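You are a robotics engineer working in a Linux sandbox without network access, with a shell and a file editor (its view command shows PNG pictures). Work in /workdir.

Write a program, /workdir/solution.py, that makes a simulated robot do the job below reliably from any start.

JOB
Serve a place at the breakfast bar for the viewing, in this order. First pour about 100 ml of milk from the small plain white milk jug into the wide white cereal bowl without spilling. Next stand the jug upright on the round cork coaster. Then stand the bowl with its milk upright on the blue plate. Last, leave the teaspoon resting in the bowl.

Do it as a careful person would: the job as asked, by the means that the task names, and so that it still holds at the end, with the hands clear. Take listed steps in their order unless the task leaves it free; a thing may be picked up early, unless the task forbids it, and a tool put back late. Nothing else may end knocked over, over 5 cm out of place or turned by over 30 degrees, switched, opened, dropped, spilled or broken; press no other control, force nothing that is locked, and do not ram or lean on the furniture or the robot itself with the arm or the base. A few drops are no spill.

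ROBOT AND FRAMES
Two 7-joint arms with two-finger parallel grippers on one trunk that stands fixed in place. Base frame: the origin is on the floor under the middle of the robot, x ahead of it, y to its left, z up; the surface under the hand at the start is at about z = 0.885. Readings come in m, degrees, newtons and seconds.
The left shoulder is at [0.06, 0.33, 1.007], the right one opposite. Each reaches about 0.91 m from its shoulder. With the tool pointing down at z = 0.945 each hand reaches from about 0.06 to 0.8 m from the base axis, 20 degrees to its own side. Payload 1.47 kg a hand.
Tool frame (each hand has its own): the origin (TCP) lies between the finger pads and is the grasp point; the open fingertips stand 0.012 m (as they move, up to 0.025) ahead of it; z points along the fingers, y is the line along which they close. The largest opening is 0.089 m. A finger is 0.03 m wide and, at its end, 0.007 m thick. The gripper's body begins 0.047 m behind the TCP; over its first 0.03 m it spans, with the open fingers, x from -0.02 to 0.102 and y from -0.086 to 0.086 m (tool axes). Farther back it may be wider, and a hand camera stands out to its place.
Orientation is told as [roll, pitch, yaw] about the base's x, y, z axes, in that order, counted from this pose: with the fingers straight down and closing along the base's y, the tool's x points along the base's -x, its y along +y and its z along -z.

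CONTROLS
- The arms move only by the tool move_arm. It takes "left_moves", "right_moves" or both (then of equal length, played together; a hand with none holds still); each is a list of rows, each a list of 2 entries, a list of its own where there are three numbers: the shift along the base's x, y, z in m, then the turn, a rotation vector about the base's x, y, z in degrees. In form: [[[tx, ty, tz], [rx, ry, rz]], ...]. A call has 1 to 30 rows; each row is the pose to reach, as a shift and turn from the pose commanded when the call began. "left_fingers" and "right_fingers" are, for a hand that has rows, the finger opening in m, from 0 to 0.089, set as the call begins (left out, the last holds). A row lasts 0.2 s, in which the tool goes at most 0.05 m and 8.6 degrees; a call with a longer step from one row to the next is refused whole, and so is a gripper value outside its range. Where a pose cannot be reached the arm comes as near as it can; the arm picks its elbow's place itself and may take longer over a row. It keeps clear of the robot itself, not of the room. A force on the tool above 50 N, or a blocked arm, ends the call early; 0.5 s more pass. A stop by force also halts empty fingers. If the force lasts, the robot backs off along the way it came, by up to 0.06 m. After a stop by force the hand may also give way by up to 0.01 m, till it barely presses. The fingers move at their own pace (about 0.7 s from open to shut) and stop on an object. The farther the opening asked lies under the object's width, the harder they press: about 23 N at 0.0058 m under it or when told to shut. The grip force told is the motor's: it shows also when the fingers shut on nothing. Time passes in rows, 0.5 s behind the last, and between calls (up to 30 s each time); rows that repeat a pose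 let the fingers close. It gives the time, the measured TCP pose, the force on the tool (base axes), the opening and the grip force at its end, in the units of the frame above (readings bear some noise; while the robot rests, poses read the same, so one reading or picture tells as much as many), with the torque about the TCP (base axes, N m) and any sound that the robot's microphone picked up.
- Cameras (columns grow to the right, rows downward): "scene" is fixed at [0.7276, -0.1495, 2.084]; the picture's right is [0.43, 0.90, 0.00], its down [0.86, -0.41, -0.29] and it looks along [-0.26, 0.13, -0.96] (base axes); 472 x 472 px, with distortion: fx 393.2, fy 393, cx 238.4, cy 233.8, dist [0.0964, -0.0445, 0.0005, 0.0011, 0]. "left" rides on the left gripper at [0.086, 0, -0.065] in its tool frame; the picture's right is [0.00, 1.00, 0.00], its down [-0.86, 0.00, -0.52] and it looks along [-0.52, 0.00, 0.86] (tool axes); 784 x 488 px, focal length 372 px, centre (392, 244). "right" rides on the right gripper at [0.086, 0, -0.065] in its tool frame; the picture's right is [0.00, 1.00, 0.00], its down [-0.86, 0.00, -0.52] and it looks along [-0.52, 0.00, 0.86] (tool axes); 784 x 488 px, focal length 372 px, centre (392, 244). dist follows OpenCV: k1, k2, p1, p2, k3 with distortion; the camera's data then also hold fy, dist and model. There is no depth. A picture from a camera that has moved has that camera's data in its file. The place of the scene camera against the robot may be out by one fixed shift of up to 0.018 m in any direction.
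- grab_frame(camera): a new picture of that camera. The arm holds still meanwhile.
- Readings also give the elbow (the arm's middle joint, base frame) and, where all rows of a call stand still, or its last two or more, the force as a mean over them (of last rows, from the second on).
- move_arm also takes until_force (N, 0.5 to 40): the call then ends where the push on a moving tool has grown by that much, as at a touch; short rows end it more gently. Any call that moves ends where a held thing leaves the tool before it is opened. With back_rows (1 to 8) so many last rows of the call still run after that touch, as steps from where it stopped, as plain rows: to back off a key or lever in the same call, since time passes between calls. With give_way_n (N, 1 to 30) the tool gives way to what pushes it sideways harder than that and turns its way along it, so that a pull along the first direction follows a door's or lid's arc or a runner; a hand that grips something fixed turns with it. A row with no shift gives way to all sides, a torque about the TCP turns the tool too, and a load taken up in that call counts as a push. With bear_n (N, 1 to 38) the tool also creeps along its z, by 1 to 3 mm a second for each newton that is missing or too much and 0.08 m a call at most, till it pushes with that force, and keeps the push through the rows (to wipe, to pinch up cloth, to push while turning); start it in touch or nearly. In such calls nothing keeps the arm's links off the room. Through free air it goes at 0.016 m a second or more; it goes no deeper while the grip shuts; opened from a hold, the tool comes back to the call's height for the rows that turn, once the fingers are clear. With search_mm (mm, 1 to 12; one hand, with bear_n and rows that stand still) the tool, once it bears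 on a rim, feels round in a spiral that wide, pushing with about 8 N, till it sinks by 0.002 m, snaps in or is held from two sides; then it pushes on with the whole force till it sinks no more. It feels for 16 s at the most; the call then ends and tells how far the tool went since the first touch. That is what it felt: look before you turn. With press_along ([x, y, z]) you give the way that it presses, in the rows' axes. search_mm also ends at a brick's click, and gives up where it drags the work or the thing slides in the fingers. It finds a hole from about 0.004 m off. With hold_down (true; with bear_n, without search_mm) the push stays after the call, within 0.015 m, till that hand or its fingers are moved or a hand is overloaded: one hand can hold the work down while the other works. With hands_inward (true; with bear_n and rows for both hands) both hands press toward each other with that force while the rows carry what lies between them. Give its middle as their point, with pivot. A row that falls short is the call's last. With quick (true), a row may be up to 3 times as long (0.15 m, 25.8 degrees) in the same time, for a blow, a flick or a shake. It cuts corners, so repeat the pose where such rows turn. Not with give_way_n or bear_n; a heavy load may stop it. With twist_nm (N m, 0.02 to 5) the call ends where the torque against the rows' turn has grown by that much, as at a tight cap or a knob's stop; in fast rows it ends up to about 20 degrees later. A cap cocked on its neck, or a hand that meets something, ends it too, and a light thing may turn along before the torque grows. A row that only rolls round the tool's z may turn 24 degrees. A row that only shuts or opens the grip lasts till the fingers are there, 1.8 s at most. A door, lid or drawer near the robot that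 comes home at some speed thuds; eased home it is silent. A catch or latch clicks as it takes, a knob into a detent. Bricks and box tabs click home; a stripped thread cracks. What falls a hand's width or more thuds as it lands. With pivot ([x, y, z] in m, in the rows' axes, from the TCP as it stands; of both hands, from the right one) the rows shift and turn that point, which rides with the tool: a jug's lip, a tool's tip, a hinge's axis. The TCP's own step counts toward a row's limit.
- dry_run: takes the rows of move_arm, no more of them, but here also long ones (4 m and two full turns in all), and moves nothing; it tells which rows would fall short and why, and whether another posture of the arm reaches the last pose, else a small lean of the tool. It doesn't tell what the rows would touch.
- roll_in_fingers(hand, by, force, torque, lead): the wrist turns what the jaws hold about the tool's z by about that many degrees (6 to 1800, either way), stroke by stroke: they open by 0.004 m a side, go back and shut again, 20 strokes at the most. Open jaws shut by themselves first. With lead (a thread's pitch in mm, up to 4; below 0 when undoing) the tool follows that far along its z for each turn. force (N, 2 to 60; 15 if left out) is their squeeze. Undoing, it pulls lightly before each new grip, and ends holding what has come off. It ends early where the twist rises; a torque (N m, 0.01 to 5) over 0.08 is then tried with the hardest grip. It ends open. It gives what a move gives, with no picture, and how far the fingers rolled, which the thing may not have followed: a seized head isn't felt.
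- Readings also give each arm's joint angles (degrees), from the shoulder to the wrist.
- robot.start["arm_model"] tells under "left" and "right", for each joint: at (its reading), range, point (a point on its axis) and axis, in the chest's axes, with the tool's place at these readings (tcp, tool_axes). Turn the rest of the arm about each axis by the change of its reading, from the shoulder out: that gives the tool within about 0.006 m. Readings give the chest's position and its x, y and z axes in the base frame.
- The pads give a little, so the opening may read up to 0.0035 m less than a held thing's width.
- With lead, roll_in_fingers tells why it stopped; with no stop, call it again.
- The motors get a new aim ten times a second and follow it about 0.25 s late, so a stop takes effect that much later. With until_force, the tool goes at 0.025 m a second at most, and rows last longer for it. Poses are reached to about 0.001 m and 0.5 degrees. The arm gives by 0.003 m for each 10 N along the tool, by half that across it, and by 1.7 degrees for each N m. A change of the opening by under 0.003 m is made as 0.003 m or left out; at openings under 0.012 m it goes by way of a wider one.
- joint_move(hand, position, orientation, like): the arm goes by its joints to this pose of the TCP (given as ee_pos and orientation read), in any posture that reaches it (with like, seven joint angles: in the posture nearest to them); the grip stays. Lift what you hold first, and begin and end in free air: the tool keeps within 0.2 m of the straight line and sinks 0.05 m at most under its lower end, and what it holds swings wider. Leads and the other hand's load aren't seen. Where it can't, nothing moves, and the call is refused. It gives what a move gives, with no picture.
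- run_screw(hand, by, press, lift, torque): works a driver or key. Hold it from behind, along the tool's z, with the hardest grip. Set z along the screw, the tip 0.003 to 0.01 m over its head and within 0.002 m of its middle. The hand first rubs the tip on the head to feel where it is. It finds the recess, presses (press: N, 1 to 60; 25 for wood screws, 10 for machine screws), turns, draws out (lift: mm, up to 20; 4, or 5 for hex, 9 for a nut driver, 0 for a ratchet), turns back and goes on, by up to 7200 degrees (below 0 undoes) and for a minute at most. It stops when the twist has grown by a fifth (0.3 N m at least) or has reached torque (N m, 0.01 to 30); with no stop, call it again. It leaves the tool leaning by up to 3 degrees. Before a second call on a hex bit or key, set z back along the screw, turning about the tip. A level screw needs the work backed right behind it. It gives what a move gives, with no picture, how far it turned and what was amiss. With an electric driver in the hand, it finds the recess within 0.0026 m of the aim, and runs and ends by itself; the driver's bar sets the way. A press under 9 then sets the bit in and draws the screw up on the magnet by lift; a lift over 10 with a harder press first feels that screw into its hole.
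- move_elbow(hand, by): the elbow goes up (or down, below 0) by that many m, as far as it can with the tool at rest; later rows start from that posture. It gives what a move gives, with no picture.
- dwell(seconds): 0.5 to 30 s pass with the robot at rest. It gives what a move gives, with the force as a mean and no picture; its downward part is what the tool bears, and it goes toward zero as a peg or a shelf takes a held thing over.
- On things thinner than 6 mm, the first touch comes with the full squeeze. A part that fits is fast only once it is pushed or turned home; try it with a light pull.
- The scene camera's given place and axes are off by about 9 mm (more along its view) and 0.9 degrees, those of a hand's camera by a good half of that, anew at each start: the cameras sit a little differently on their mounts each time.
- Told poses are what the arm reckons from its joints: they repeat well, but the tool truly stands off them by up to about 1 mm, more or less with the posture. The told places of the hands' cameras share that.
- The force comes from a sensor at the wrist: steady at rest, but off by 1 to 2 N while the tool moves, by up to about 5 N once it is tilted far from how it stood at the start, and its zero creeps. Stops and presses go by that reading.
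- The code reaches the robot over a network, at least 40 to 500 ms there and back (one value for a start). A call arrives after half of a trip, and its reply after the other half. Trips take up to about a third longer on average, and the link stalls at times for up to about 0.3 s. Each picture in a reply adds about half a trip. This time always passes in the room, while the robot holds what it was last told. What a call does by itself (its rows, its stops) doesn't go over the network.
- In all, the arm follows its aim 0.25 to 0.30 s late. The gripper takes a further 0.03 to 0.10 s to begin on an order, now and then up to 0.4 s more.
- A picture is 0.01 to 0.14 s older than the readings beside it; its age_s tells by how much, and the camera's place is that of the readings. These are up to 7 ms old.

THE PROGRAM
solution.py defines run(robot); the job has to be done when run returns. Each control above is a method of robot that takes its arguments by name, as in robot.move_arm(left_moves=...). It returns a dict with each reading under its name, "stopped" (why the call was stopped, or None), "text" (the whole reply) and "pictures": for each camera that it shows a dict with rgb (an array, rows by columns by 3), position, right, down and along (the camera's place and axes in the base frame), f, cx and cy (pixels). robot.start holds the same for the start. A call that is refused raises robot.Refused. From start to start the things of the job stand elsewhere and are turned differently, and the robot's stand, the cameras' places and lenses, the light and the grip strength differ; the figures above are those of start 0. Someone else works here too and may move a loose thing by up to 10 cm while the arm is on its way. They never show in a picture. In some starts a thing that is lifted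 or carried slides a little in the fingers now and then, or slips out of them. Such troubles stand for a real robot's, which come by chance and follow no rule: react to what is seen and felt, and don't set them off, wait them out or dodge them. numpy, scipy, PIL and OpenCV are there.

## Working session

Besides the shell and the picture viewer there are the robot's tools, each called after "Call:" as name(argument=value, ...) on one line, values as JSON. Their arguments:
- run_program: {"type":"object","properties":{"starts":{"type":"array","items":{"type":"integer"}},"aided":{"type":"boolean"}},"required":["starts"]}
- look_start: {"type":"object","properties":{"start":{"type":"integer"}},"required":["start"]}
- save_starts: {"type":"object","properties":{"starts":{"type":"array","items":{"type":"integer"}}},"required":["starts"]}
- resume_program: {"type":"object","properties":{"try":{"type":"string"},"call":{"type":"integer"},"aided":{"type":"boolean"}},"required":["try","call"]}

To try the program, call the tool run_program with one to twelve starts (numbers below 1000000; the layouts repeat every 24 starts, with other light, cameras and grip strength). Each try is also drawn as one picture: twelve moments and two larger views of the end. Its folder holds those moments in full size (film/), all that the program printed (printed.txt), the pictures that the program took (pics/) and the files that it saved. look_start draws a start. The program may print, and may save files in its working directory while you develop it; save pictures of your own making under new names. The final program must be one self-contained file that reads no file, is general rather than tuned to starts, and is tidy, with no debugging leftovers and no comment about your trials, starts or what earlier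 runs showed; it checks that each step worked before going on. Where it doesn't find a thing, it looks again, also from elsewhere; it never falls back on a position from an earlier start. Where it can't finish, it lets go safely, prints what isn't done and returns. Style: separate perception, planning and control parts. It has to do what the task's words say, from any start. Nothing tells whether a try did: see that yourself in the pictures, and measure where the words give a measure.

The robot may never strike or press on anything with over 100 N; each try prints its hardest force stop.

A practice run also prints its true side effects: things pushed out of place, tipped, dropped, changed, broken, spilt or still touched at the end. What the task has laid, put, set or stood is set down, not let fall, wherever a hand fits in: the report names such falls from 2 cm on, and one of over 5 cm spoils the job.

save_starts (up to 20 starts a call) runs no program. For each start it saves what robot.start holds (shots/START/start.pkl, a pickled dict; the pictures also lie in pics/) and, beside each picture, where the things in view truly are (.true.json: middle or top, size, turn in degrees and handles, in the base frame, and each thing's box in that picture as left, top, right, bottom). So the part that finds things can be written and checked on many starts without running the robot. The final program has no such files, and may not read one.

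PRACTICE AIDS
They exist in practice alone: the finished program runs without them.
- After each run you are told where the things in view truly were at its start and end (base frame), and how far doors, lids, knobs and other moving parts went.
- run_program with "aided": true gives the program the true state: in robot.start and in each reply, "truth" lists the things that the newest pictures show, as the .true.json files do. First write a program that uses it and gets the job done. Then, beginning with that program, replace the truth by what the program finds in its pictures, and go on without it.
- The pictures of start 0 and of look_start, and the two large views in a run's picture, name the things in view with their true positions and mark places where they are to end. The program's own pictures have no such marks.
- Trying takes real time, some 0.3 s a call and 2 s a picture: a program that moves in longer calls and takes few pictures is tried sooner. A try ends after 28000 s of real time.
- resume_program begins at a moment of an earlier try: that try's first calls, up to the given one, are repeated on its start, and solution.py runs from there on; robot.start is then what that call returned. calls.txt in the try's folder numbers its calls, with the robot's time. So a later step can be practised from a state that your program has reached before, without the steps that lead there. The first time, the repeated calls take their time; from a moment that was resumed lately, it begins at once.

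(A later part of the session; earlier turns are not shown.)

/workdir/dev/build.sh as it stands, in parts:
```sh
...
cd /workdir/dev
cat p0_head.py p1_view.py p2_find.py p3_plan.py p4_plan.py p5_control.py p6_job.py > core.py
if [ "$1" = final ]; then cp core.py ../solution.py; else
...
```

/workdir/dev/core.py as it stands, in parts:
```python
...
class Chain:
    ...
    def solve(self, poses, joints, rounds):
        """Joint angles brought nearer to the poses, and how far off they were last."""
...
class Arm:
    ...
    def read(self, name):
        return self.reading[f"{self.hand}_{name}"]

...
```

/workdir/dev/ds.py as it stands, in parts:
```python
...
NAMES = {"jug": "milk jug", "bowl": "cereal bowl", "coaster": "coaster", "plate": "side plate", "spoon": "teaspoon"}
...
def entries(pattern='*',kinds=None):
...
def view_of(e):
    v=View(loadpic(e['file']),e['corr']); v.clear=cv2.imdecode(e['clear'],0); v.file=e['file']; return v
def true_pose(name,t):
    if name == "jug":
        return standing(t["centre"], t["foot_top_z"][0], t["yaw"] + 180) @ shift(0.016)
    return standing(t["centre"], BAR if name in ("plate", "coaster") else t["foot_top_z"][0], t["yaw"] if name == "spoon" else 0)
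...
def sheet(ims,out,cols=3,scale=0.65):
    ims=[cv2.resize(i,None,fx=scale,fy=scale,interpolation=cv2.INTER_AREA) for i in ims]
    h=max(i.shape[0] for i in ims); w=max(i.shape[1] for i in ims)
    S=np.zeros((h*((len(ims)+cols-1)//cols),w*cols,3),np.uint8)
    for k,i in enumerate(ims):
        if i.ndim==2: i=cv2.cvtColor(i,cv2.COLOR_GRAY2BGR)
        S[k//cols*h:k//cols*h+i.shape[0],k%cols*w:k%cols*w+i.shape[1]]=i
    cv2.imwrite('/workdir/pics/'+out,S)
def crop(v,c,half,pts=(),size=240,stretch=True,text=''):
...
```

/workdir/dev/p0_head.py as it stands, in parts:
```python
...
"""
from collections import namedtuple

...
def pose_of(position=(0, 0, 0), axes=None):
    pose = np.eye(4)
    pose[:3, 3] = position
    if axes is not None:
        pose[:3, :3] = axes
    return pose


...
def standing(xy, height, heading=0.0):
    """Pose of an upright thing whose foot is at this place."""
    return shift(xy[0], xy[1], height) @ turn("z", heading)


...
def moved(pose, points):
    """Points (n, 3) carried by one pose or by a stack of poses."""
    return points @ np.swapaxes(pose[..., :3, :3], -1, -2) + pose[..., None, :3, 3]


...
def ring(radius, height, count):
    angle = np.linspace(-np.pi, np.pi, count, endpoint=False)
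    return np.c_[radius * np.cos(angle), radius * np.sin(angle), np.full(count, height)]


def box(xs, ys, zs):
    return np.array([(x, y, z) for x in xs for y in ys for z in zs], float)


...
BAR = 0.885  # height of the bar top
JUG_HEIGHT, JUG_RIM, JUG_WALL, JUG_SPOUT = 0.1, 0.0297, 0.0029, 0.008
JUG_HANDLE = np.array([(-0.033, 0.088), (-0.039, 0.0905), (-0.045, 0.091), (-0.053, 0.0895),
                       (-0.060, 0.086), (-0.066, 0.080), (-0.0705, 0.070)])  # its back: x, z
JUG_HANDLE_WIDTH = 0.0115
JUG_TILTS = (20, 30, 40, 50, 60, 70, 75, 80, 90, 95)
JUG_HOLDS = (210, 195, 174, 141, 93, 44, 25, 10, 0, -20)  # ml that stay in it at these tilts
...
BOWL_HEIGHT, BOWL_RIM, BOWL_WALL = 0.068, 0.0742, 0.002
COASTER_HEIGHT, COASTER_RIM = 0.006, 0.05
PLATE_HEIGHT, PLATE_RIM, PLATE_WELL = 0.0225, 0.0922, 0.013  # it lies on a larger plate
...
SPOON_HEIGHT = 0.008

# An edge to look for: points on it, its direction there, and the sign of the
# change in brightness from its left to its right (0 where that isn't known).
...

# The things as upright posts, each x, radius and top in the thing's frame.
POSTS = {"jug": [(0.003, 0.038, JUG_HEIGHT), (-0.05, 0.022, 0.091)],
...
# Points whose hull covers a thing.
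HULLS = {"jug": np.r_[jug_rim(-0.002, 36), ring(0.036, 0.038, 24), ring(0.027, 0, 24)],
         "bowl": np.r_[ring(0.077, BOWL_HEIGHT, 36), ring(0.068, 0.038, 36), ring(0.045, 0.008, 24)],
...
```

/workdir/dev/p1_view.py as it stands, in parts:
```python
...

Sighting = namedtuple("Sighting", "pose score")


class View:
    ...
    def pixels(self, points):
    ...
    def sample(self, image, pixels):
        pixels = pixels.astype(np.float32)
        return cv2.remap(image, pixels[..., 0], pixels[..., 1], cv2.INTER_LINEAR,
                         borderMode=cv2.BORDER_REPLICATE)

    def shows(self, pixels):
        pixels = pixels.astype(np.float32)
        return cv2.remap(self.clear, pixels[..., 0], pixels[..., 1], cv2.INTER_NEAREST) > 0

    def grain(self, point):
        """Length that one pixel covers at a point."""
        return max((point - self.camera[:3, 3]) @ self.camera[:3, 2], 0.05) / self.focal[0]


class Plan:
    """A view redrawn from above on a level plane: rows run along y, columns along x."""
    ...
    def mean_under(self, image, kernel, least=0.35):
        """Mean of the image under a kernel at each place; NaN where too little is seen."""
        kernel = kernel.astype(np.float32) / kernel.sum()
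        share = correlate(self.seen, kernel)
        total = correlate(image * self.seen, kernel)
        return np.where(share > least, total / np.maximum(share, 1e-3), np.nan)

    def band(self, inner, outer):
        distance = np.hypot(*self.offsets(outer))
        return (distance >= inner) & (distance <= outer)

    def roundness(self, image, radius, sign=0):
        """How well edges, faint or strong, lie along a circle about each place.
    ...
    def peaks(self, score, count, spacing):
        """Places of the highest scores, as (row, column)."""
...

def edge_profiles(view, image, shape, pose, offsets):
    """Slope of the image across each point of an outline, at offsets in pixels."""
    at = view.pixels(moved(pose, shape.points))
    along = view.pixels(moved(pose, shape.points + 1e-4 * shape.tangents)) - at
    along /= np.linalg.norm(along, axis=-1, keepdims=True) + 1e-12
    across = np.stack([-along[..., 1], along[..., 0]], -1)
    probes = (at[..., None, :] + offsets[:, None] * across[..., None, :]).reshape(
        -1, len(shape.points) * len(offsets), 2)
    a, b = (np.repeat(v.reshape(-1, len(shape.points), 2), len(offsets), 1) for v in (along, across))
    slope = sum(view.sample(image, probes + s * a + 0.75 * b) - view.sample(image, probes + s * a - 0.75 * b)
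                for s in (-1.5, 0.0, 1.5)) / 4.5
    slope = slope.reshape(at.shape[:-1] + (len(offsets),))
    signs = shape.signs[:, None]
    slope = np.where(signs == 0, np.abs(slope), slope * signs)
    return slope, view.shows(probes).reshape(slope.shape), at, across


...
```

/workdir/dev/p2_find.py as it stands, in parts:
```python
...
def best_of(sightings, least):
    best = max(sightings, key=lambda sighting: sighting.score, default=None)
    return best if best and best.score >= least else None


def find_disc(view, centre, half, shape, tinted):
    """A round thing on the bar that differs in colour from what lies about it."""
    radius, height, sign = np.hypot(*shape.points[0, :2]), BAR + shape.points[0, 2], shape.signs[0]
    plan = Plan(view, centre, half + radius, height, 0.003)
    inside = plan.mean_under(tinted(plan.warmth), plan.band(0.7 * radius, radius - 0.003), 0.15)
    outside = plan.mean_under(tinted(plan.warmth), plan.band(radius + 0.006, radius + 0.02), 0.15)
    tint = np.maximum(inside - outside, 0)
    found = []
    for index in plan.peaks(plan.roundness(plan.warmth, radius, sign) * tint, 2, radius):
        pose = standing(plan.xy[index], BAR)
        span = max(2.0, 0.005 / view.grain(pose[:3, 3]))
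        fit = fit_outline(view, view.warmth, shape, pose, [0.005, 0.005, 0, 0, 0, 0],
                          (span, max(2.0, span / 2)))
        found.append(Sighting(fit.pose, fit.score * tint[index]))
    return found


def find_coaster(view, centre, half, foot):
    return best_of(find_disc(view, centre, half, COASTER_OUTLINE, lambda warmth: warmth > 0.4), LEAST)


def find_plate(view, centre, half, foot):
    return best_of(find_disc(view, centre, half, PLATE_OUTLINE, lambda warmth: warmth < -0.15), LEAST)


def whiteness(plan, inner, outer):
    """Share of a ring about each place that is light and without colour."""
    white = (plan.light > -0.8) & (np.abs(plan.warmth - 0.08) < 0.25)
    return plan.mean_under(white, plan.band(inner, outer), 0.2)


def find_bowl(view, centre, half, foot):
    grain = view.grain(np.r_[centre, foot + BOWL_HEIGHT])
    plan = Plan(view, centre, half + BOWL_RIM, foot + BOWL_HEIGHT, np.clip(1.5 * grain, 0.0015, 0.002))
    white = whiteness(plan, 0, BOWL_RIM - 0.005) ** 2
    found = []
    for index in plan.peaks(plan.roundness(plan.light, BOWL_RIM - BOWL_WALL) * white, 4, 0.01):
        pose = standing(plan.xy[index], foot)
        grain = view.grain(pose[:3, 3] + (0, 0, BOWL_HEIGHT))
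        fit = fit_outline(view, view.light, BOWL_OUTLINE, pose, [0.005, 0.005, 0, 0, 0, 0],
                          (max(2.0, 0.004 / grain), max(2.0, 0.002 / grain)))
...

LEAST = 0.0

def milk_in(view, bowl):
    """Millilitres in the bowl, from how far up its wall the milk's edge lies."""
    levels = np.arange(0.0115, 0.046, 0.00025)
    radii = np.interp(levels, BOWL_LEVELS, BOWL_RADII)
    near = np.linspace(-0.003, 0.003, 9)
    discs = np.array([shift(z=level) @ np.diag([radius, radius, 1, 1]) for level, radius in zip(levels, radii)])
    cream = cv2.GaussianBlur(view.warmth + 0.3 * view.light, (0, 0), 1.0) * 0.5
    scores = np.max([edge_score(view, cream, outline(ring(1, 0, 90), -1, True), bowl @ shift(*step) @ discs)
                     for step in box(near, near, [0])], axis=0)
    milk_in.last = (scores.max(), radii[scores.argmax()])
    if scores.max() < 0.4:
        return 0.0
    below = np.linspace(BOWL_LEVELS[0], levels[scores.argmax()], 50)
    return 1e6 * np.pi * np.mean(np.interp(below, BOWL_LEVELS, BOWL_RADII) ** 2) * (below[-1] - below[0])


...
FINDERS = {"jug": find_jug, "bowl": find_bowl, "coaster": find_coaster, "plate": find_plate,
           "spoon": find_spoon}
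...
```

View /workdir/pics/a.png

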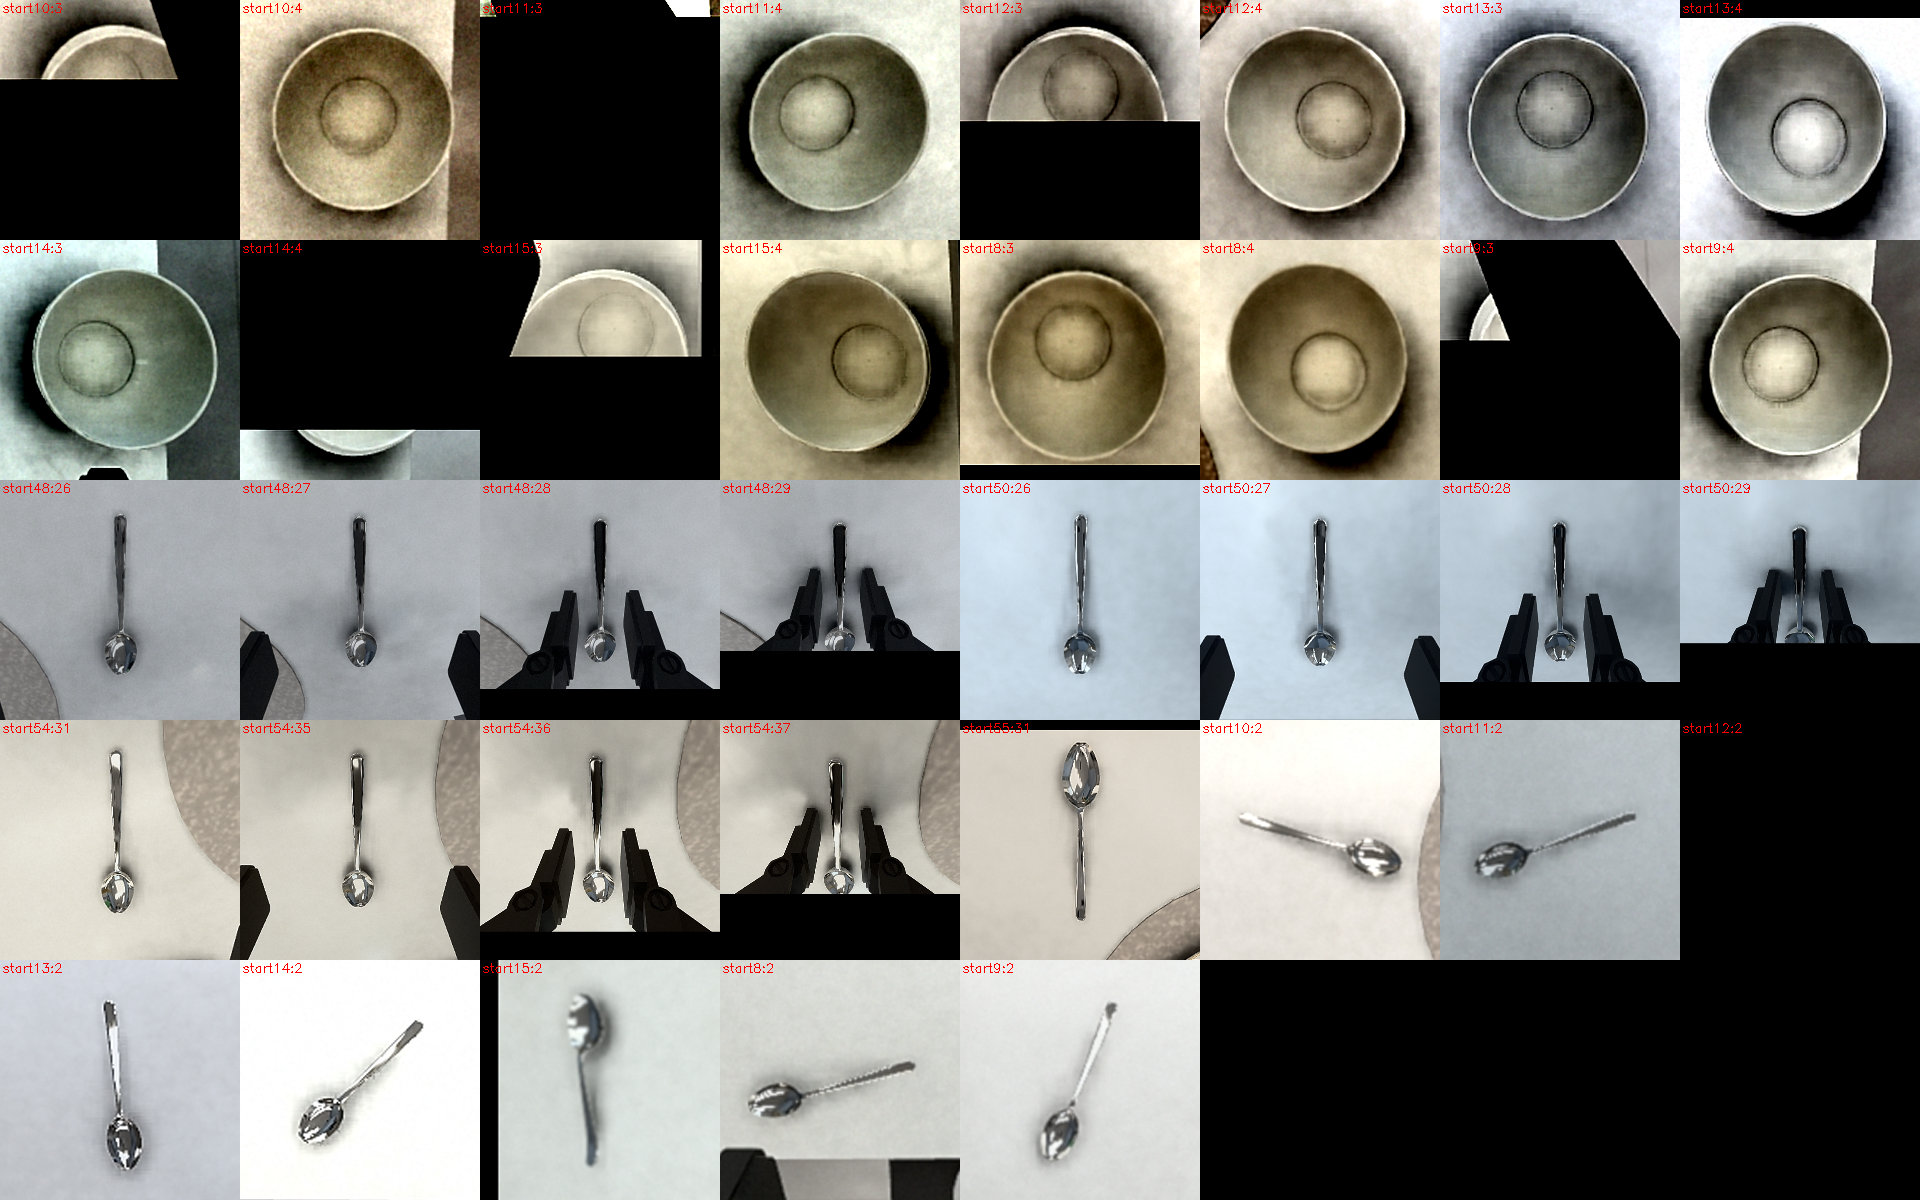

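```bash
cd /workdir/dev; python3 - <<'E'
s=open('p0_head.py').read()
a=s.index('# An edge to look for'); b=s.index('# The things as upright posts')
new='''# Edges to look for: points on a line, its direction there, how far to its right
# the edge shows (for a rounded rim or handle), and the sign of the change in
# brightness from left to right (0 where that isn't known).  The right of a ring
# is its outside.
Outline = namedtuple("Outline", "points tangents sides signs")


def outline(points, side=0.0, sign=0):
    points = np.asarray(points, float)
    step = np.gradient(points, axis=0)
    return Outline(points, step / np.linalg.norm(step, axis=1, keepdims=True),
                   np.full(len(points), side), np.full(len(points), sign))


def joined(*outlines):
    return Outline(*(np.concatenate(parts) for parts in zip(*outlines)))


def jug_rim(inset, count):
    angle = np.linspace(-180, 180, count, endpoint=False)
    radius = JUG_RIM - inset + JUG_SPOUT * np.exp(-np.abs(angle / 20.0) ** 1.6)
    return ring(radius, JUG_HEIGHT - inset, count)


def jug_outline():
    rim = jug_rim(JUG_WALL / 2, 72)
    along = np.linspace(0, len(JUG_HANDLE) - 1, 18)
    x, z = (np.interp(along, np.arange(len(JUG_HANDLE)), column) for column in JUG_HANDLE.T)
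    return joined(outline(rim, -JUG_WALL / 2, 1), outline(rim[::3], JUG_WALL / 2),
                  *(outline(np.c_[x, 0 * x, z], side * JUG_HANDLE_RADIUS) for side in (-1, 1)))


def bowl_outline():
    rim = ring(BOWL_RIM - BOWL_WALL / 2, BOWL_HEIGHT - BOWL_WALL / 2, 120)
    return joined(outline(rim, -BOWL_WALL, 1), outline(rim[::2], BOWL_WALL / 2))


def spoon_outline():
    stem = np.linspace((-0.066, 0, SPOON_HEIGHT), (0.018, 0, SPOON_HEIGHT), 28)
    head = ring(1, SPOON_HEIGHT, 32)[2:-1] * (0.023, 0.0145, 1) + (0.046, 0, 0)
    end = ring(0.004, SPOON_HEIGHT, 12)[3:10] * (-1, 1, 1) - (0.065, 0, 0)
    width = np.interp(stem[:, 0], (-0.06, 0.015), (0.004, 0.002))
    return joined(outline(stem, width), outline(stem, -width), outline(head), outline(end))


def finger_outline():
    """Edges of the fully open fingers as the hand's camera sees them, in the tool frame."""
    edges = [np.linspace(start, end, 12) / 1000 for start, end in (
        ((10.6, 44.4, 10.8), (-11.8, 44.5, 10.8)), ((-15.5, 45.0, 7.0), (-15.6, 45.0, -12.5)),
        ((14.6, 50.3, 10.8), (14.5, 47.3, 10.8)), ((14.5, 51.8, 1.1), (14.5, 51.7, 8.9)),
        ((14.6, 53.0, -16.5), (14.6, 53.0, -7.4)))]
    return joined(*(outline(edge * (1, side, 1), sign=side) for edge in edges for side in (1, -1)))


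JUG_OUTLINE, BOWL_OUTLINE, SPOON_OUTLINE = jug_outline(), bowl_outline(), spoon_outline()
COASTER_OUTLINE = outline(ring(COASTER_RIM, COASTER_HEIGHT, 72), sign=-1)
PLATE_OUTLINE = outline(ring(PLATE_RIM, PLATE_HEIGHT, 120), sign=1)
FINGER_OUTLINE = finger_outline()

'''
s=s[:a]+new+s[b:]
a=s.index('JUG_HANDLE = '); b=s.index('JUG_TILTS')
s=s[:a]+'''JUG_HANDLE = np.array([(-0.036, 0.0855), (-0.044, 0.087), (-0.052, 0.0855), (-0.058, 0.0825),
                       (-0.063, 0.0775), (-0.0665, 0.069), (-0.066, 0.06)])  # its middle line: x, z
JUG_HANDLE_RADIUS = 0.005
'''+s[b:]
s=s.replace('jug_rim(-0.002, 36)','jug_rim(-0.001, 36)')
open('p0_head.py','w').write(s)

s=open('p1_view.py').read()
s=s.replace('''    def grain(self, point):
        """Length that one pixel covers at a point."""
        return max((point - self.camera[:3, 3]) @ self.camera[:3, 2], 0.05) / self.focal[0]
''','''    def grain(self, points):
        """Length that one pixel covers at each point."""
        return np.maximum((points - self.camera[:3, 3]) @ self.camera[:3, 2], 0.05) / self.focal[0]

    def coarsened(self, point, grain=0.0007):
        """This view with pixels that cover no less than a given length at a point."""
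        scale = self.grain(point) / grain
        if scale > 0.9:
            return self
        view = copy.copy(self)
        view.light, view.warmth = (
            cv2.resize(cv2.GaussianBlur(image, (0, 0), 0.7 / scale), None, fx=scale, fy=scale)
            for image in (self.light, self.warmth))
        view.clear = cv2.resize(self.clear, None, fx=scale, fy=scale, interpolation=cv2.INTER_NEAREST)
        view.focal, view.centre = self.focal * scale, (self.centre + 0.5) * scale - 0.5
        return view
''')
a=s.index('def edge_profiles'); 
s=s[:a]+'''def projected(view, shape, pose):
    """Pixels of an outline at one pose or at many, and the directions along and across it."""
    points = moved(pose, shape.points)
    at = view.pixels(points)
    along = view.pixels(moved(pose, shape.points + 1e-4 * shape.tangents)) - at
    along /= np.linalg.norm(along, axis=-1, keepdims=True) + 1e-12
    across = np.stack([-along[..., 1], along[..., 0]], -1)
    return at + across * (shape.sides / view.grain(points))[..., None], along, across


def edge_profiles(view, image, shape, pose, offsets):
    """At offsets in pixels across each point of an outline: the image's slope, how surely
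    that is an edge that runs along the outline, and whether the view shows the place."""
    at, along, across = (part[..., None, :] for part in projected(view, shape, pose))
    probes = at + offsets[:, None] * across
    rows = (-1, len(shape.points) * len(offsets), 2)
    patch = np.array([[view.sample(image, (probes + a * along + b * across).reshape(rows))
                       for b in (-0.75, 0.75)] for a in (-1.5, 0.0, 1.5)]).reshape((3, 2) + probes.shape[:-1])
    slope, slant = (patch[:, 1] - patch[:, 0]).mean(axis=0) / 1.5, (patch[2] - patch[0]).mean(axis=0) / 3
    slope = np.where(shape.signs[:, None] == 0, np.abs(slope), slope * shape.signs[:, None])
    sure = (np.maximum(slope, 0) ** 2 - 2 * slant ** 2) / (slope ** 2 + 2 * slant ** 2 + FAINT ** 2)
    return slope, sure, view.shows(probes.reshape(rows)).reshape(slope.shape)


def edge_score(view, image, shape, poses, slack=(0.0,), least=0.6):
    """Share of an outline that lies on edges; less where under the least share of it shows."""
    _, sure, seen = edge_profiles(view, image, shape, poses, np.array(slack))
    seen = seen.all(axis=-1)
    return (sure.max(axis=-1) * seen).sum(axis=-1) / np.maximum(seen.sum(axis=-1), least * len(shape.points))


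def nudged(pose, step):
    return pose @ pose_of(step[:3], Rotation.from_rotvec(step[3:], degrees=True).as_matrix())


def fit_outline(view, image, shape, pose, play, spans, least=0.6):
    """Pull an outline onto the edges of an image.

    play tells how far the pose may be off, along and about its own axes; spans
    are the distances in pixels over which each round looks for edges.
    """
    play = np.asarray(play, float)
    state = np.zeros(6)  # in units of play
    for span in spans:
        offsets = np.linspace(-span, span, 4 * int(np.ceil(span)) + 1)
        now = nudged(pose, state * play)
        slope, sure, seen = edge_profiles(view, image, shape, now, offsets)
        sure = np.maximum(sure, 0) * seen
        best = (slope * sure * np.exp(-0.5 * (offsets / span) ** 2))[:, 1:-1].argmax(axis=1) + 1
        rows = np.arange(len(best))
        low, top, high = (slope[rows, best + i] for i in (-1, 0, 1))
        bend = np.minimum(low - 2 * top + high, -1e-6)
        miss = offsets[best] + np.clip((low - high) / (2 * bend), -1, 1) * (offsets[1] - offsets[0])
        at, _, across = projected(view, shape, now)
        trials = np.array([nudged(pose, (state + 1e-3 * unit) * play) for unit in np.eye(6)])
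        rates = ((projected(view, shape, trials)[0] - at) * across).sum(axis=2).T / 1e-3
        step = np.zeros(6)
        for scale in (span, span / 2, span / 3, span / 3):
            weight = sure[rows, best] / (1 + ((miss - rates @ step) / scale) ** 2) ** 2
            step = np.linalg.solve(rates.T * weight @ rates + np.eye(6), rates.T * weight @ miss - state)
        state += step
    pose = nudged(pose, state * play)
    return Sighting(pose, edge_score(view, image, shape, pose, (-0.6, 0.6), least))
'''
s=s.replace('Sighting = namedtuple("Sighting", "pose score")','Sighting = namedtuple("Sighting", "pose score")\nFAINT = 0.006  # slope, a pixel, of an edge that only just shows')
open('p1_view.py','w').write(s)
s=open('p0_head.py').read()
s=s.replace('from collections import namedtuple','import copy\nfrom collections import namedtuple'); open('p0_head.py','w').write(s)

s=open('p2_find.py').read()
a=s.index('def find_disc'); b=s.index('LEAST = 0.0')
new='''def find_disc(view, centre, half, shape, tinted):
    """Likely places of a round thing on the bar that differs in colour from what lies about it."""
    radius, height, sign = np.hypot(*shape.points[0, :2]), BAR + shape.points[0, 2], shape.signs[0]
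    plan = Plan(view, centre, half + radius, height, 0.003)
    inside = plan.mean_under(tinted(plan.warmth), plan.band(0.7 * radius, radius - 0.003), 0.15)
    outside = plan.mean_under(tinted(plan.warmth), plan.band(radius + 0.006, radius + 0.02), 0.15)
    tint = np.maximum(inside - outside, 0)
    found = []
    for index in plan.peaks(plan.roundness(plan.warmth, radius, sign) * tint, 2, radius):
        pose = standing(plan.xy[index], BAR)
        near = view.coarsened(pose[:3, 3], 0.001)
        fit = fit_outline(near, near.warmth, shape, pose, [0.005, 0.005, 0, 0, 0, 0], (5, 3), 0.4)
        found.append(Sighting(fit.pose, fit.score * np.sqrt(tint[index])))
    return found


def find_coaster(view, centre, half, foot):
    return best_of(find_disc(view, centre, half, COASTER_OUTLINE, lambda warmth: warmth > 0.3), LEAST)


def find_plate(view, centre, half, foot):
    return best_of(find_disc(view, centre, half, PLATE_OUTLINE, lambda warmth: warmth < -0.12), LEAST)


def whiteness(plan, inner, outer):
    """Share of a ring about each place that is light and without colour."""
    white = (plan.light > -0.9) & (np.abs(plan.warmth - 0.08) < 0.25)
    return plan.mean_under(white, plan.band(inner, outer), 0.2)


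def find_bowl(view, centre, half, foot):
    plan = Plan(view, centre, half + BOWL_RIM, foot + BOWL_HEIGHT, 0.0015)
    white = whiteness(plan, 0.6 * BOWL_RIM, BOWL_RIM - 0.005) ** 2
    rim = (plan.roundness(plan.light, BOWL_RIM - 1.5 * BOWL_WALL, 1)
           + plan.roundness(plan.light, BOWL_RIM - BOWL_WALL / 2))
    found = []
    for index in plan.peaks(rim * white, 4, 0.005):
        pose = standing(plan.xy[index], foot)
        near = view.coarsened(pose[:3, 3] + (0, 0, BOWL_HEIGHT))
        fit = fit_outline(near, near.light, BOWL_OUTLINE, pose, [0.004, 0.004, 0.0005, 0, 0, 0], (3, 2, 1.5))
        found.append(Sighting(fit.pose, fit.score * white[index]))
    return best_of(found, LEAST)


def find_jug(view, centre, half, foot):
    plan = Plan(view, centre, half + JUG_RIM, foot + JUG_HEIGHT, 0.0015)
    white = whiteness(plan, 0, JUG_RIM) ** 2
    steps = np.array([-1, 0, 1]) * 0.001
    trials = np.array([standing(xy, 0, heading) for xy in box(steps, steps, [0])
                       for heading in range(0, 360, 6)])
    found = []
    for index in plan.peaks(plan.roundness(plan.light, JUG_RIM - JUG_WALL, 1) * white, 5, 0.004):
        poses = standing(plan.xy[index], foot) @ trials
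        near = view.coarsened(poses[0, :3, 3] + (0, 0, JUG_HEIGHT))
        pose = poses[edge_score(near, near.light, JUG_OUTLINE, poses).argmax()]
        found.append(fit_outline(near, near.light, JUG_OUTLINE, pose, [0.003, 0.003, 0.0005, 0, 0, 5], (2.5, 1.5)))
    return best_of(found, LEAST)


def spoon_matches(plan, headings):
    """For each heading and place, how nearly something that stands out from a smooth ground has the spoon's shape."""
    square = np.ones((3, 3), np.uint8)
    busy = np.clip(cv2.morphologyEx(plan.light, cv2.MORPH_GRADIENT, square) / 0.3, 0, 1)
    plan.seen = cv2.erode(plan.seen, square)
    x, y = plan.offsets(0.09)
    scores = []
    for heading in np.radians(headings):
        along, across = np.cos(heading) * x + np.sin(heading) * y, np.cos(heading) * y - np.sin(heading) * x
        head = (np.hypot((along - 0.046) / 0.023, across / 0.0145) - 1) * 0.0145
        stem = np.hypot(np.maximum(np.abs(along + 0.022) - 0.044, 0), across) - 0.003
        beside = np.minimum(head, stem)
        parts = [plan.mean_under(busy, part, 0.3) for part in (head < 0, stem < 0)]
        scores.append(np.minimum(*parts) - 2 * plan.mean_under(busy, (beside > 0.007) & (beside < 0.018), 0.2))
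    return np.nan_to_num(np.array(scores), nan=-2)


def find_spoon(view, centre, half, foot):
    plan = Plan(view, centre, half + 0.09, foot + SPOON_HEIGHT, 0.003)
    headings = np.arange(0, 360, 10)
    matches = spoon_matches(plan, headings)
    trials = np.array([standing(xy, 0, heading) for heading in (*range(-8, 9, 2), *range(172, 189, 2))
                       for xy in box(np.linspace(-0.009, 0.009, 7), np.linspace(-0.0045, 0.0045, 7), [0])])
    found = []
    for row, column in plan.peaks(matches.max(axis=0), 3, 0.05):
        poses = standing(plan.xy[row, column], foot, headings[matches[:, row, column].argmax()]) @ trials
        near = view.coarsened(poses[0, :3, 3], 0.001)
        pose = poses[edge_score(near, near.light * 0.3, SPOON_OUTLINE, poses).argmax()]
        fit = fit_outline(near, near.light * 0.3, SPOON_OUTLINE, pose, [0.003, 0.003, 0, 0, 0, 3], (2.5, 1.5))
        found.append(Sighting(fit.pose, fit.score * np.clip(matches[:, row, column].max(), 0, 1)))
    return best_of(found, LEAST)


'''
s=s[:a]+new+s[b:]
s=s.replace("outline(ring(1, 0, 90), -1, True)","outline(ring(1, 0, 90), sign=-1)")
open('p2_find.py','w').write(s)
E
for n in coaster plate bowl jug spoon; do echo == $n; python3 t_find.py $n; done
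```

```text
== coaster
survey 64 ok 33 time 0.13 err med [2.4 2.1 0. ] max [10.6 10.   0. ] score pct [0.78 0.99 1.   1.  ]
  lowest ok: 009_start52:4 vis0.28 s0.78 [-5.9  0.5  0. ]; 009_start55:4 vis0.56 s0.99 [2.4 2.1 0. ]; 010_start15:1 vis1.00 s0.99 [-6.3  3.8  0. ]; 009_start55:1 vis1.00 s0.99 [-0.6  1.9  0. ]; 010_start8:3 vis1.00 s0.99 [-1.3  1.4  0. ]
  missed: 
  top false: 008_start51:1 0.65 [0.95 0.76]; 010_start14:1 0.56 [0.95 0.76]; 010_start9:1 0.52 [0.89 0.75]; 010_start12:1 0.42 [1.06 0.22]; 010_start9:4 0.38 [0.59 0.18]; 009_start49:3 0.36 [0.59 0.38]
  per run best true/false: 1.00/0.10 1.00/0.65 1.00/0.17 1.00/0.36 1.00/0.32 1.00/0.22 1.00/0.25 1.00/0.23 1.00/0.16 1.00/0.32 1.00/0.42 1.00/0.23 1.00/0.56 1.00/0.24 1.00/0.35 1.00/0.52
close 18 ok 12 time 0.02 err med [1.2 1.2 0. ] max [4.9 3.1 0. ] score pct [0.33 0.34 0.39 0.56]
  lowest ok: 009_start49:17 vis1.00 s0.33 [0. 0. 0.]; 009_start48:17 vis1.00 s0.36 [0.1 0.5 0. ]; 009_start50:17 vis1.00 s0.37 [0.1 2.  0. ]; 008_start51:18 vis1.00 s0.40 [-1.4  0.4  0. ]; 009_start54:22 vis1.00 s0.45 [ 0.8 -2.5  0. ]
  missed: 
  top false: 009_start48:16 0.00 [0.85 0.09]; 008_start51:16 -0.00 [ 0.69 -0.42]; 008_start51:17 -0.00 [ 0.76 -0.42]; 008_start51:18 0.00 [ 0.75 -0.42]; 009_start48:15 -0.00 [ 0.82 -0.19]; 009_start48:17 -0.00 [ 0.87 -0.19]
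== plate
survey 64 ok 57 time 0.15 err med [2.1 2.  0. ] max [10.5  6.1  0. ] score pct [0.45 0.54 0.96 0.99]
  lowest ok: 010_start9:1 vis0.20 s0.45 [-3.4 -2.1  0. ]; 010_start15:1 vis0.23 s0.52 [-5.4  4.8  0. ]; 009_start48:3 vis0.22 s0.52 [-0.9  0.5  0. ]; 009_start55:4 vis0.24 s0.55 [3.8 4.4 0. ]; 010_start10:3 vis0.22 s0.55 [-0.6 -1.6  0. ]
  missed: 
  top false: 010_start11:2 0.32 [0.64 0.65]; 010_start10:1 0.27 [0.86 0.8 ]; 008_start48:3 0.26 [0.47 0.04]; 010_start13:4 0.26 [0.23 0.3 ]; 009_start48:2 0.25 [ 0.14 -0.05]; 010_start9:2 0.25 [0.63 0.72]
  per run best true/false: 0.99/0.26 0.99/0.23 0.99/0.25 0.99/0.15 0.99/0.22 0.99/0.17 0.99/0.02 1.00/0.05 0.99/0.27 0.99/0.32 0.99/0.18 1.00/0.26 0.99/0.12 0.99/0.10 0.99/0.11 0.99/0.25
close 18 ok 18 time 0.03 err med [1.  0.8 0. ] max [3.  1.4 0. ] score pct [0.33 0.34 0.36 0.86]
  lowest ok: 008_start51:24 vis0.90 s0.33 [-2.1 -0.4  0. ]; 009_start50:25 vis0.94 s0.34 [-0.8  1.4  0. ]; 009_start54:30 vis1.00 s0.35 [ 1.2 -0.8  0. ]; 009_start55:30 vis1.00 s0.36 [ 1.  -0.8  0. ]; 009_start49:25 vis1.00 s0.36 [-1.  -0.7  0. ]
  missed: 
  top false: 009_start55:29 0.11 [0.48 0.42]; 009_start50:23 0.09 [0.16 0.  ]; 009_start55:28 0.06 [0.48 0.41]; 008_start51:24 0.06 [ 0.24 -0.1 ]; 009_start55:30 0.05 [0.44 0.29]; 009_start54:28 0.05 [0.28 0.12]
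== bowl
survey 64 ok 32 time 0.68 err med [1.7 1.5 0. ] max [5.1 7.1 0. ] score pct [0.43 0.63 0.81 0.9 ]
  lowest ok: 008_start51:1 vis0.30 s0.43 [-0.6 -5.4  0. ]; 010_start8:1 vis0.40 s0.58 [-3.1  7.1  0. ]; 009_start49:1 vis0.40 s0.66 [1.3 2.6 0. ]; 010_start13:1 vis0.44 s0.68 [-2.  1.  0.]; 008_start48:4 vis0.68 s0.75 [-1.7  0.1  0. ]
  missed: 009_start50:4 vis0.51 s0.59 [-16.2  -2.1   0. ]; 010_start12:3 vis0.49 s0.69 [19.3  6.9  0. ]; 010_start13:2 vis0.33 s0.62 [-32.1  62.8   0. ]; 010_start15:3 vis0.34 s0.51 [ 16.3 -11.4   0. ]
  top false: 010_start8:2 0.69 [ 0.44 -0.15]; 010_start12:3 0.69 [ 0.39 -0.14]; 009_start50:1 0.64 [ 0.58 -0.21]; 009_start54:2 0.64 [ 0.38 -0.18]; 010_start15:2 0.64 [ 0.37 -0.  ]; 008_start48:1 0.63 [ 0.55 -0.27]
  per run best true/false: 0.90/0.63 0.91/0.50 0.92/0.63 0.93/0.58 0.93/0.64 0.91/0.61 0.95/0.64 0.92/0.56 0.91/0.39 0.88/0.51 0.93/0.69 0.93/0.62 0.92/0.51 0.83/0.64 0.91/0.69 0.90/0.51
close 102 ok 100 time 0.07 err med [0.7 1.  0. ] max [4.  5.4 0. ] score pct [0.52 0.64 0.77 0.88]
  lowest ok: 009_start55:37 vis0.43 s0.52 [-0.2 -0.6  0. ]; 008_start51:20 vis0.92 s0.61 [-4.  -2.7  0. ]; 009_start54:26 vis0.79 s0.61 [-0.3 -0.7  0. ]; 009_start48:20 vis0.82 s0.61 [-3.1  1.2  0. ]; 009_start54:25 vis0.82 s0.63 [-2.4 -0.8  0. ]
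  missed: 009_start49:21 vis0.54 s0.36 [ 8.4 -7.   0. ]; 009_start50:21 vis0.50 s0.33 [5.7 8.7 0. ]
  top false: 009_start55:37 0.38 [0.55 0.23]; 008_start51:19 0.36 [ 0.51 -0.29]; 009_start49:21 0.36 [ 0.5  -0.24]; 009_start50:21 0.33 [ 0.57 -0.24]; 009_start48:31 0.33 [0.48 0.  ]; 009_start49:18 0.32 [ 0.5  -0.26]
== jug
survey 64 ok 25 time 0.59 err med [1.3 1.9 1.8] max [ 9.2  4.5 10. ] score pct [0.66 0.72 0.77 0.8 ]
  lowest ok: 009_start50:1 vis1.00 s0.66 [1.3 0.8 0.4]; 009_start52:3 vis1.00 s0.72 [-6.1  1.7 10. ]; 009_start54:3 vis1.00 s0.74 [ 0.6 -3.2  1.8]; 010_start9:1 vis1.00 s0.75 [0.1 0.5 2.2]; 008_start51:3 vis1.00 s0.76 [-3.9 -2.3  5. ]
  missed: 008_start48:1 vis1.00 s0.38 [ -35.8   79.4 -169.3]; 009_start48:1 vis1.00 s0.38 [ -35.8   79.4 -169.3]; 009_start52:1 vis1.00 s0.31 [-72.8 101.2 139.3]; 010_start10:1 vis1.00 s0.27 [-60.3  90.2 137.8]; 010_start11:1 vis1.00 s0.51 [-194.4  507.5    6.6]; 010_start12:1 vis1.00 s0.45 [ -15.6   64.2 -148.1]; 010_start15:3 vis0.80 s0.22 [  -5.9 -103.2   92.3]
  top false: 010_start15:2 0.64 [0.57 0.59]; 010_start11:2 0.62 [0.57 0.13]; 010_start9:1 0.60 [0.61 0.2 ]; 010_start15:1 0.56 [0.6  0.57]; 009_start50:1 0.53 [0.65 0.29]; 009_start48:3 0.52 [ 0.74 -0.21]
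  per run best true/false: 0.80/0.47 0.86/0.46 0.82/0.52 0.92/0.50 0.81/0.53 0.72/0.44 0.80/0.50 0.83/0.45 0.76/0.48 0.80/0.62 0.77/0.48 0.82/0.44 0.88/0.40 0.87/0.64 0.86/0.51 0.85/0.60
close 48 ok 42 time 0.15 err med [1.3 1.1 1.6] max [3.8 4.1 9.8] score pct [0.7  0.72 0.76 0.83]
  lowest ok: 009_start55:7 vis1.00 s0.70 [-1.5  1.5  0.3]; 009_start55:6 vis1.00 s0.71 [-1.8  2.7  0.1]; 009_start54:6 vis1.00 s0.72 [-3.1 -1.1  1.8]; 009_start55:5 vis1.00 s0.72 [-2.   4.1 -1.1]; 009_start54:7 vis1.00 s0.73 [-1.3 -1.2  2.5]
  missed: 009_start50:5 vis1.00 s0.51 [-57.  132.9 170.5]; 009_start50:7 vis0.83 s0.71 [-41.9 129.7 169. ]; 009_start52:5 vis1.00 s0.29 [ -59.2   -1.4 -166.3]; 009_start52:8 vis1.00 s0.71 [  -6.3   -5.7 -174. ]; 009_start52:10 vis1.00 s0.28 [-41.   36.6 -33.7]; 009_start55:8 vis1.00 s0.74 [  -4.4    3.7 -142.9]
  top false: 009_start55:8 0.74 [0.87 0.05]; 009_start52:8 0.71 [ 0.92 -0.24]; 009_start50:7 0.71 [0.66 0.26]; 009_start50:6 0.65 [0.65 0.26]; 009_start50:5 0.51 [0.64 0.26]; 009_start55:5 0.49 [0.83 0.1 ]
== spoon
survey 64 ok 15 time 2.63 err med [2.9 2.6 1.4] max [ 5.5 13.7  5.5] score pct [0.2  0.25 0.34 0.39]
  lowest ok: 009_start55:3 vis0.45 s0.20 [  5.5 -13.7   1.6]; 008_start51:2 vis1.00 s0.27 [-3.  -1.6 -0.2]; 009_start50:1 vis0.65 s0.28 [ 2.6 -5.1  1.7]; 010_start13:2 vis1.00 s0.33 [-5.4  0.1 -0. ]; 009_start48:2 vis1.00 s0.35 [-4.5 -2.7 -1.4]
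  missed: 009_start49:2 vis1.00 s0.30 [-226.4 -466.4 -160. ]; 009_start52:1 vis1.00 s0.23 [ -91.6  -38.4 -150.4]; 009_start54:1 vis0.35 s0.27 [ 386.  -218.7  -76. ]; 010_start10:1 vis0.85 s0.35 [598.8 441.  102.5]; 010_start10:2 vis1.00 s0.33 [-459.6  588.9 -129.8]; 010_start10:3 vis0.35 s0.47 [ 21.9  51.9 177.5]; 010_start12:3 vis0.85 s0.35 [312.6  30.2   9.2]; 010_start15:2 vis1.00 s0.40 [ -202.8 -1033.8   -85.4]; 010_start8:2 vis1.00 s0.27 [-334.3 -435.9  106.8]; 010_start9:2 vis1.00 s0.28 [-432.7 -230.2 -129.4]
  top false: 008_start48:4 0.55 [-0.12 -0.56]; 009_start48:4 0.54 [-0.12 -0.56]; 010_start12:2 0.53 [0.58 0.6 ]; 009_start55:2 0.51 [0.58 0.65]; 008_start51:4 0.49 [-0.12 -0.58]; 010_start10:3 0.47 [0.45 0.37]
  per run best true/false: 0.36/0.55 0.27/0.49 0.35/0.54 0.00/0.37 0.37/0.31 0.00/0.30 0.43/0.36 0.48/0.51 0.00/0.47 0.39/0.33 0.43/0.53 0.33/0.29 0.67/0.41 0.00/0.40 0.00/0.30 0.57/0.30
close 28 ok 26 time 0.43 err med [1.3 1.6 0.6] max [5.2 5.1 3.2] score pct [0.23 0.28 0.37 0.4 ]
  lowest ok: 009_start54:37 vis1.00 s0.23 [-4.9  0.5 -1.2]; 009_start49:28 vis1.00 s0.26 [-0.  -1.8  0.1]; 009_start50:28 vis1.00 s0.32 [ 0.3 -0.6  0.6]; 009_start54:36 vis1.00 s0.32 [ 2.  -3.3 -0.4]; 009_start50:29 vis0.85 s0.34 [-0.2 -5.1  0.6]
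  missed: 009_start49:29 vis0.95 s0.19 [ -48.   -71.4 -153.6]; 009_start54:33 vis0.55 s0.28 [-15.6   5.5  -1.6]
  top false: 009_start50:27 0.37 [0.58 0.43]; 009_start49:27 0.34 [0.06 0.65]; 009_start49:26 0.34 [0.04 0.72]; 009_start48:29 0.33 [0.52 0.58]; 009_start50:28 0.32 [0.57 0.42]; 009_start54:35 0.32 [0.67 0.56]
```

```bash
cd /workdir/dev; cat > t_show.py <<'E'
from ds import *
name=sys.argv[1]; want=[w.split(':') for w in sys.argv[2:]]
O={'jug':JUG_OUTLINE,'bowl':BOWL_OUTLINE,'spoon':SPOON_OUTLINE,'plate':PLATE_OUTLINE,'coaster':COASTER_OUTLINE}[name]
ims=[]
for r,n in want:
    e=[x for x in entries(r,[name]) if x['n']==int(n)][-1]; v=view_of(e); c,half,foot=e['args']
    t=e['truth'].get(NAMES[name]); f=FINDERS[name](v,c,half,foot); T=true_pose(name,t) if t else f.pose
    top=O.points[:,2].max(); near=v.coarsened(T[:3,3]+(0,0,top))
    g=fit_outline(near,near.light*(.3 if name=='spoon' else 1),O,T,[.003,.003,.0005,0,0,5],(5,2.5,1.5))
    pts=[(projected(v,O,g.pose)[0],(0,200,0))]+([(projected(v,O,f.pose)[0],(0,0,255))] if f else [])
    ims.append(crop(v,T[:3,3]+(0,0,top*.8),{'jug':.075}.get(name,.11),pts,size=380,text=f"{r[4:]}:{n} T{g.score:.2f} F{f.score if f else -1:.2f}"))
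sheet(ims,'a.png',5,1)
E
python3 t_show.py jug 009_start48:1 009_start52:1 010_start10:1 010_start12:1 009_start50:5 009_start50:7 009_start52:5 009_start52:8 009_start52:10 009_start55:8
```

```text
(no output)
```

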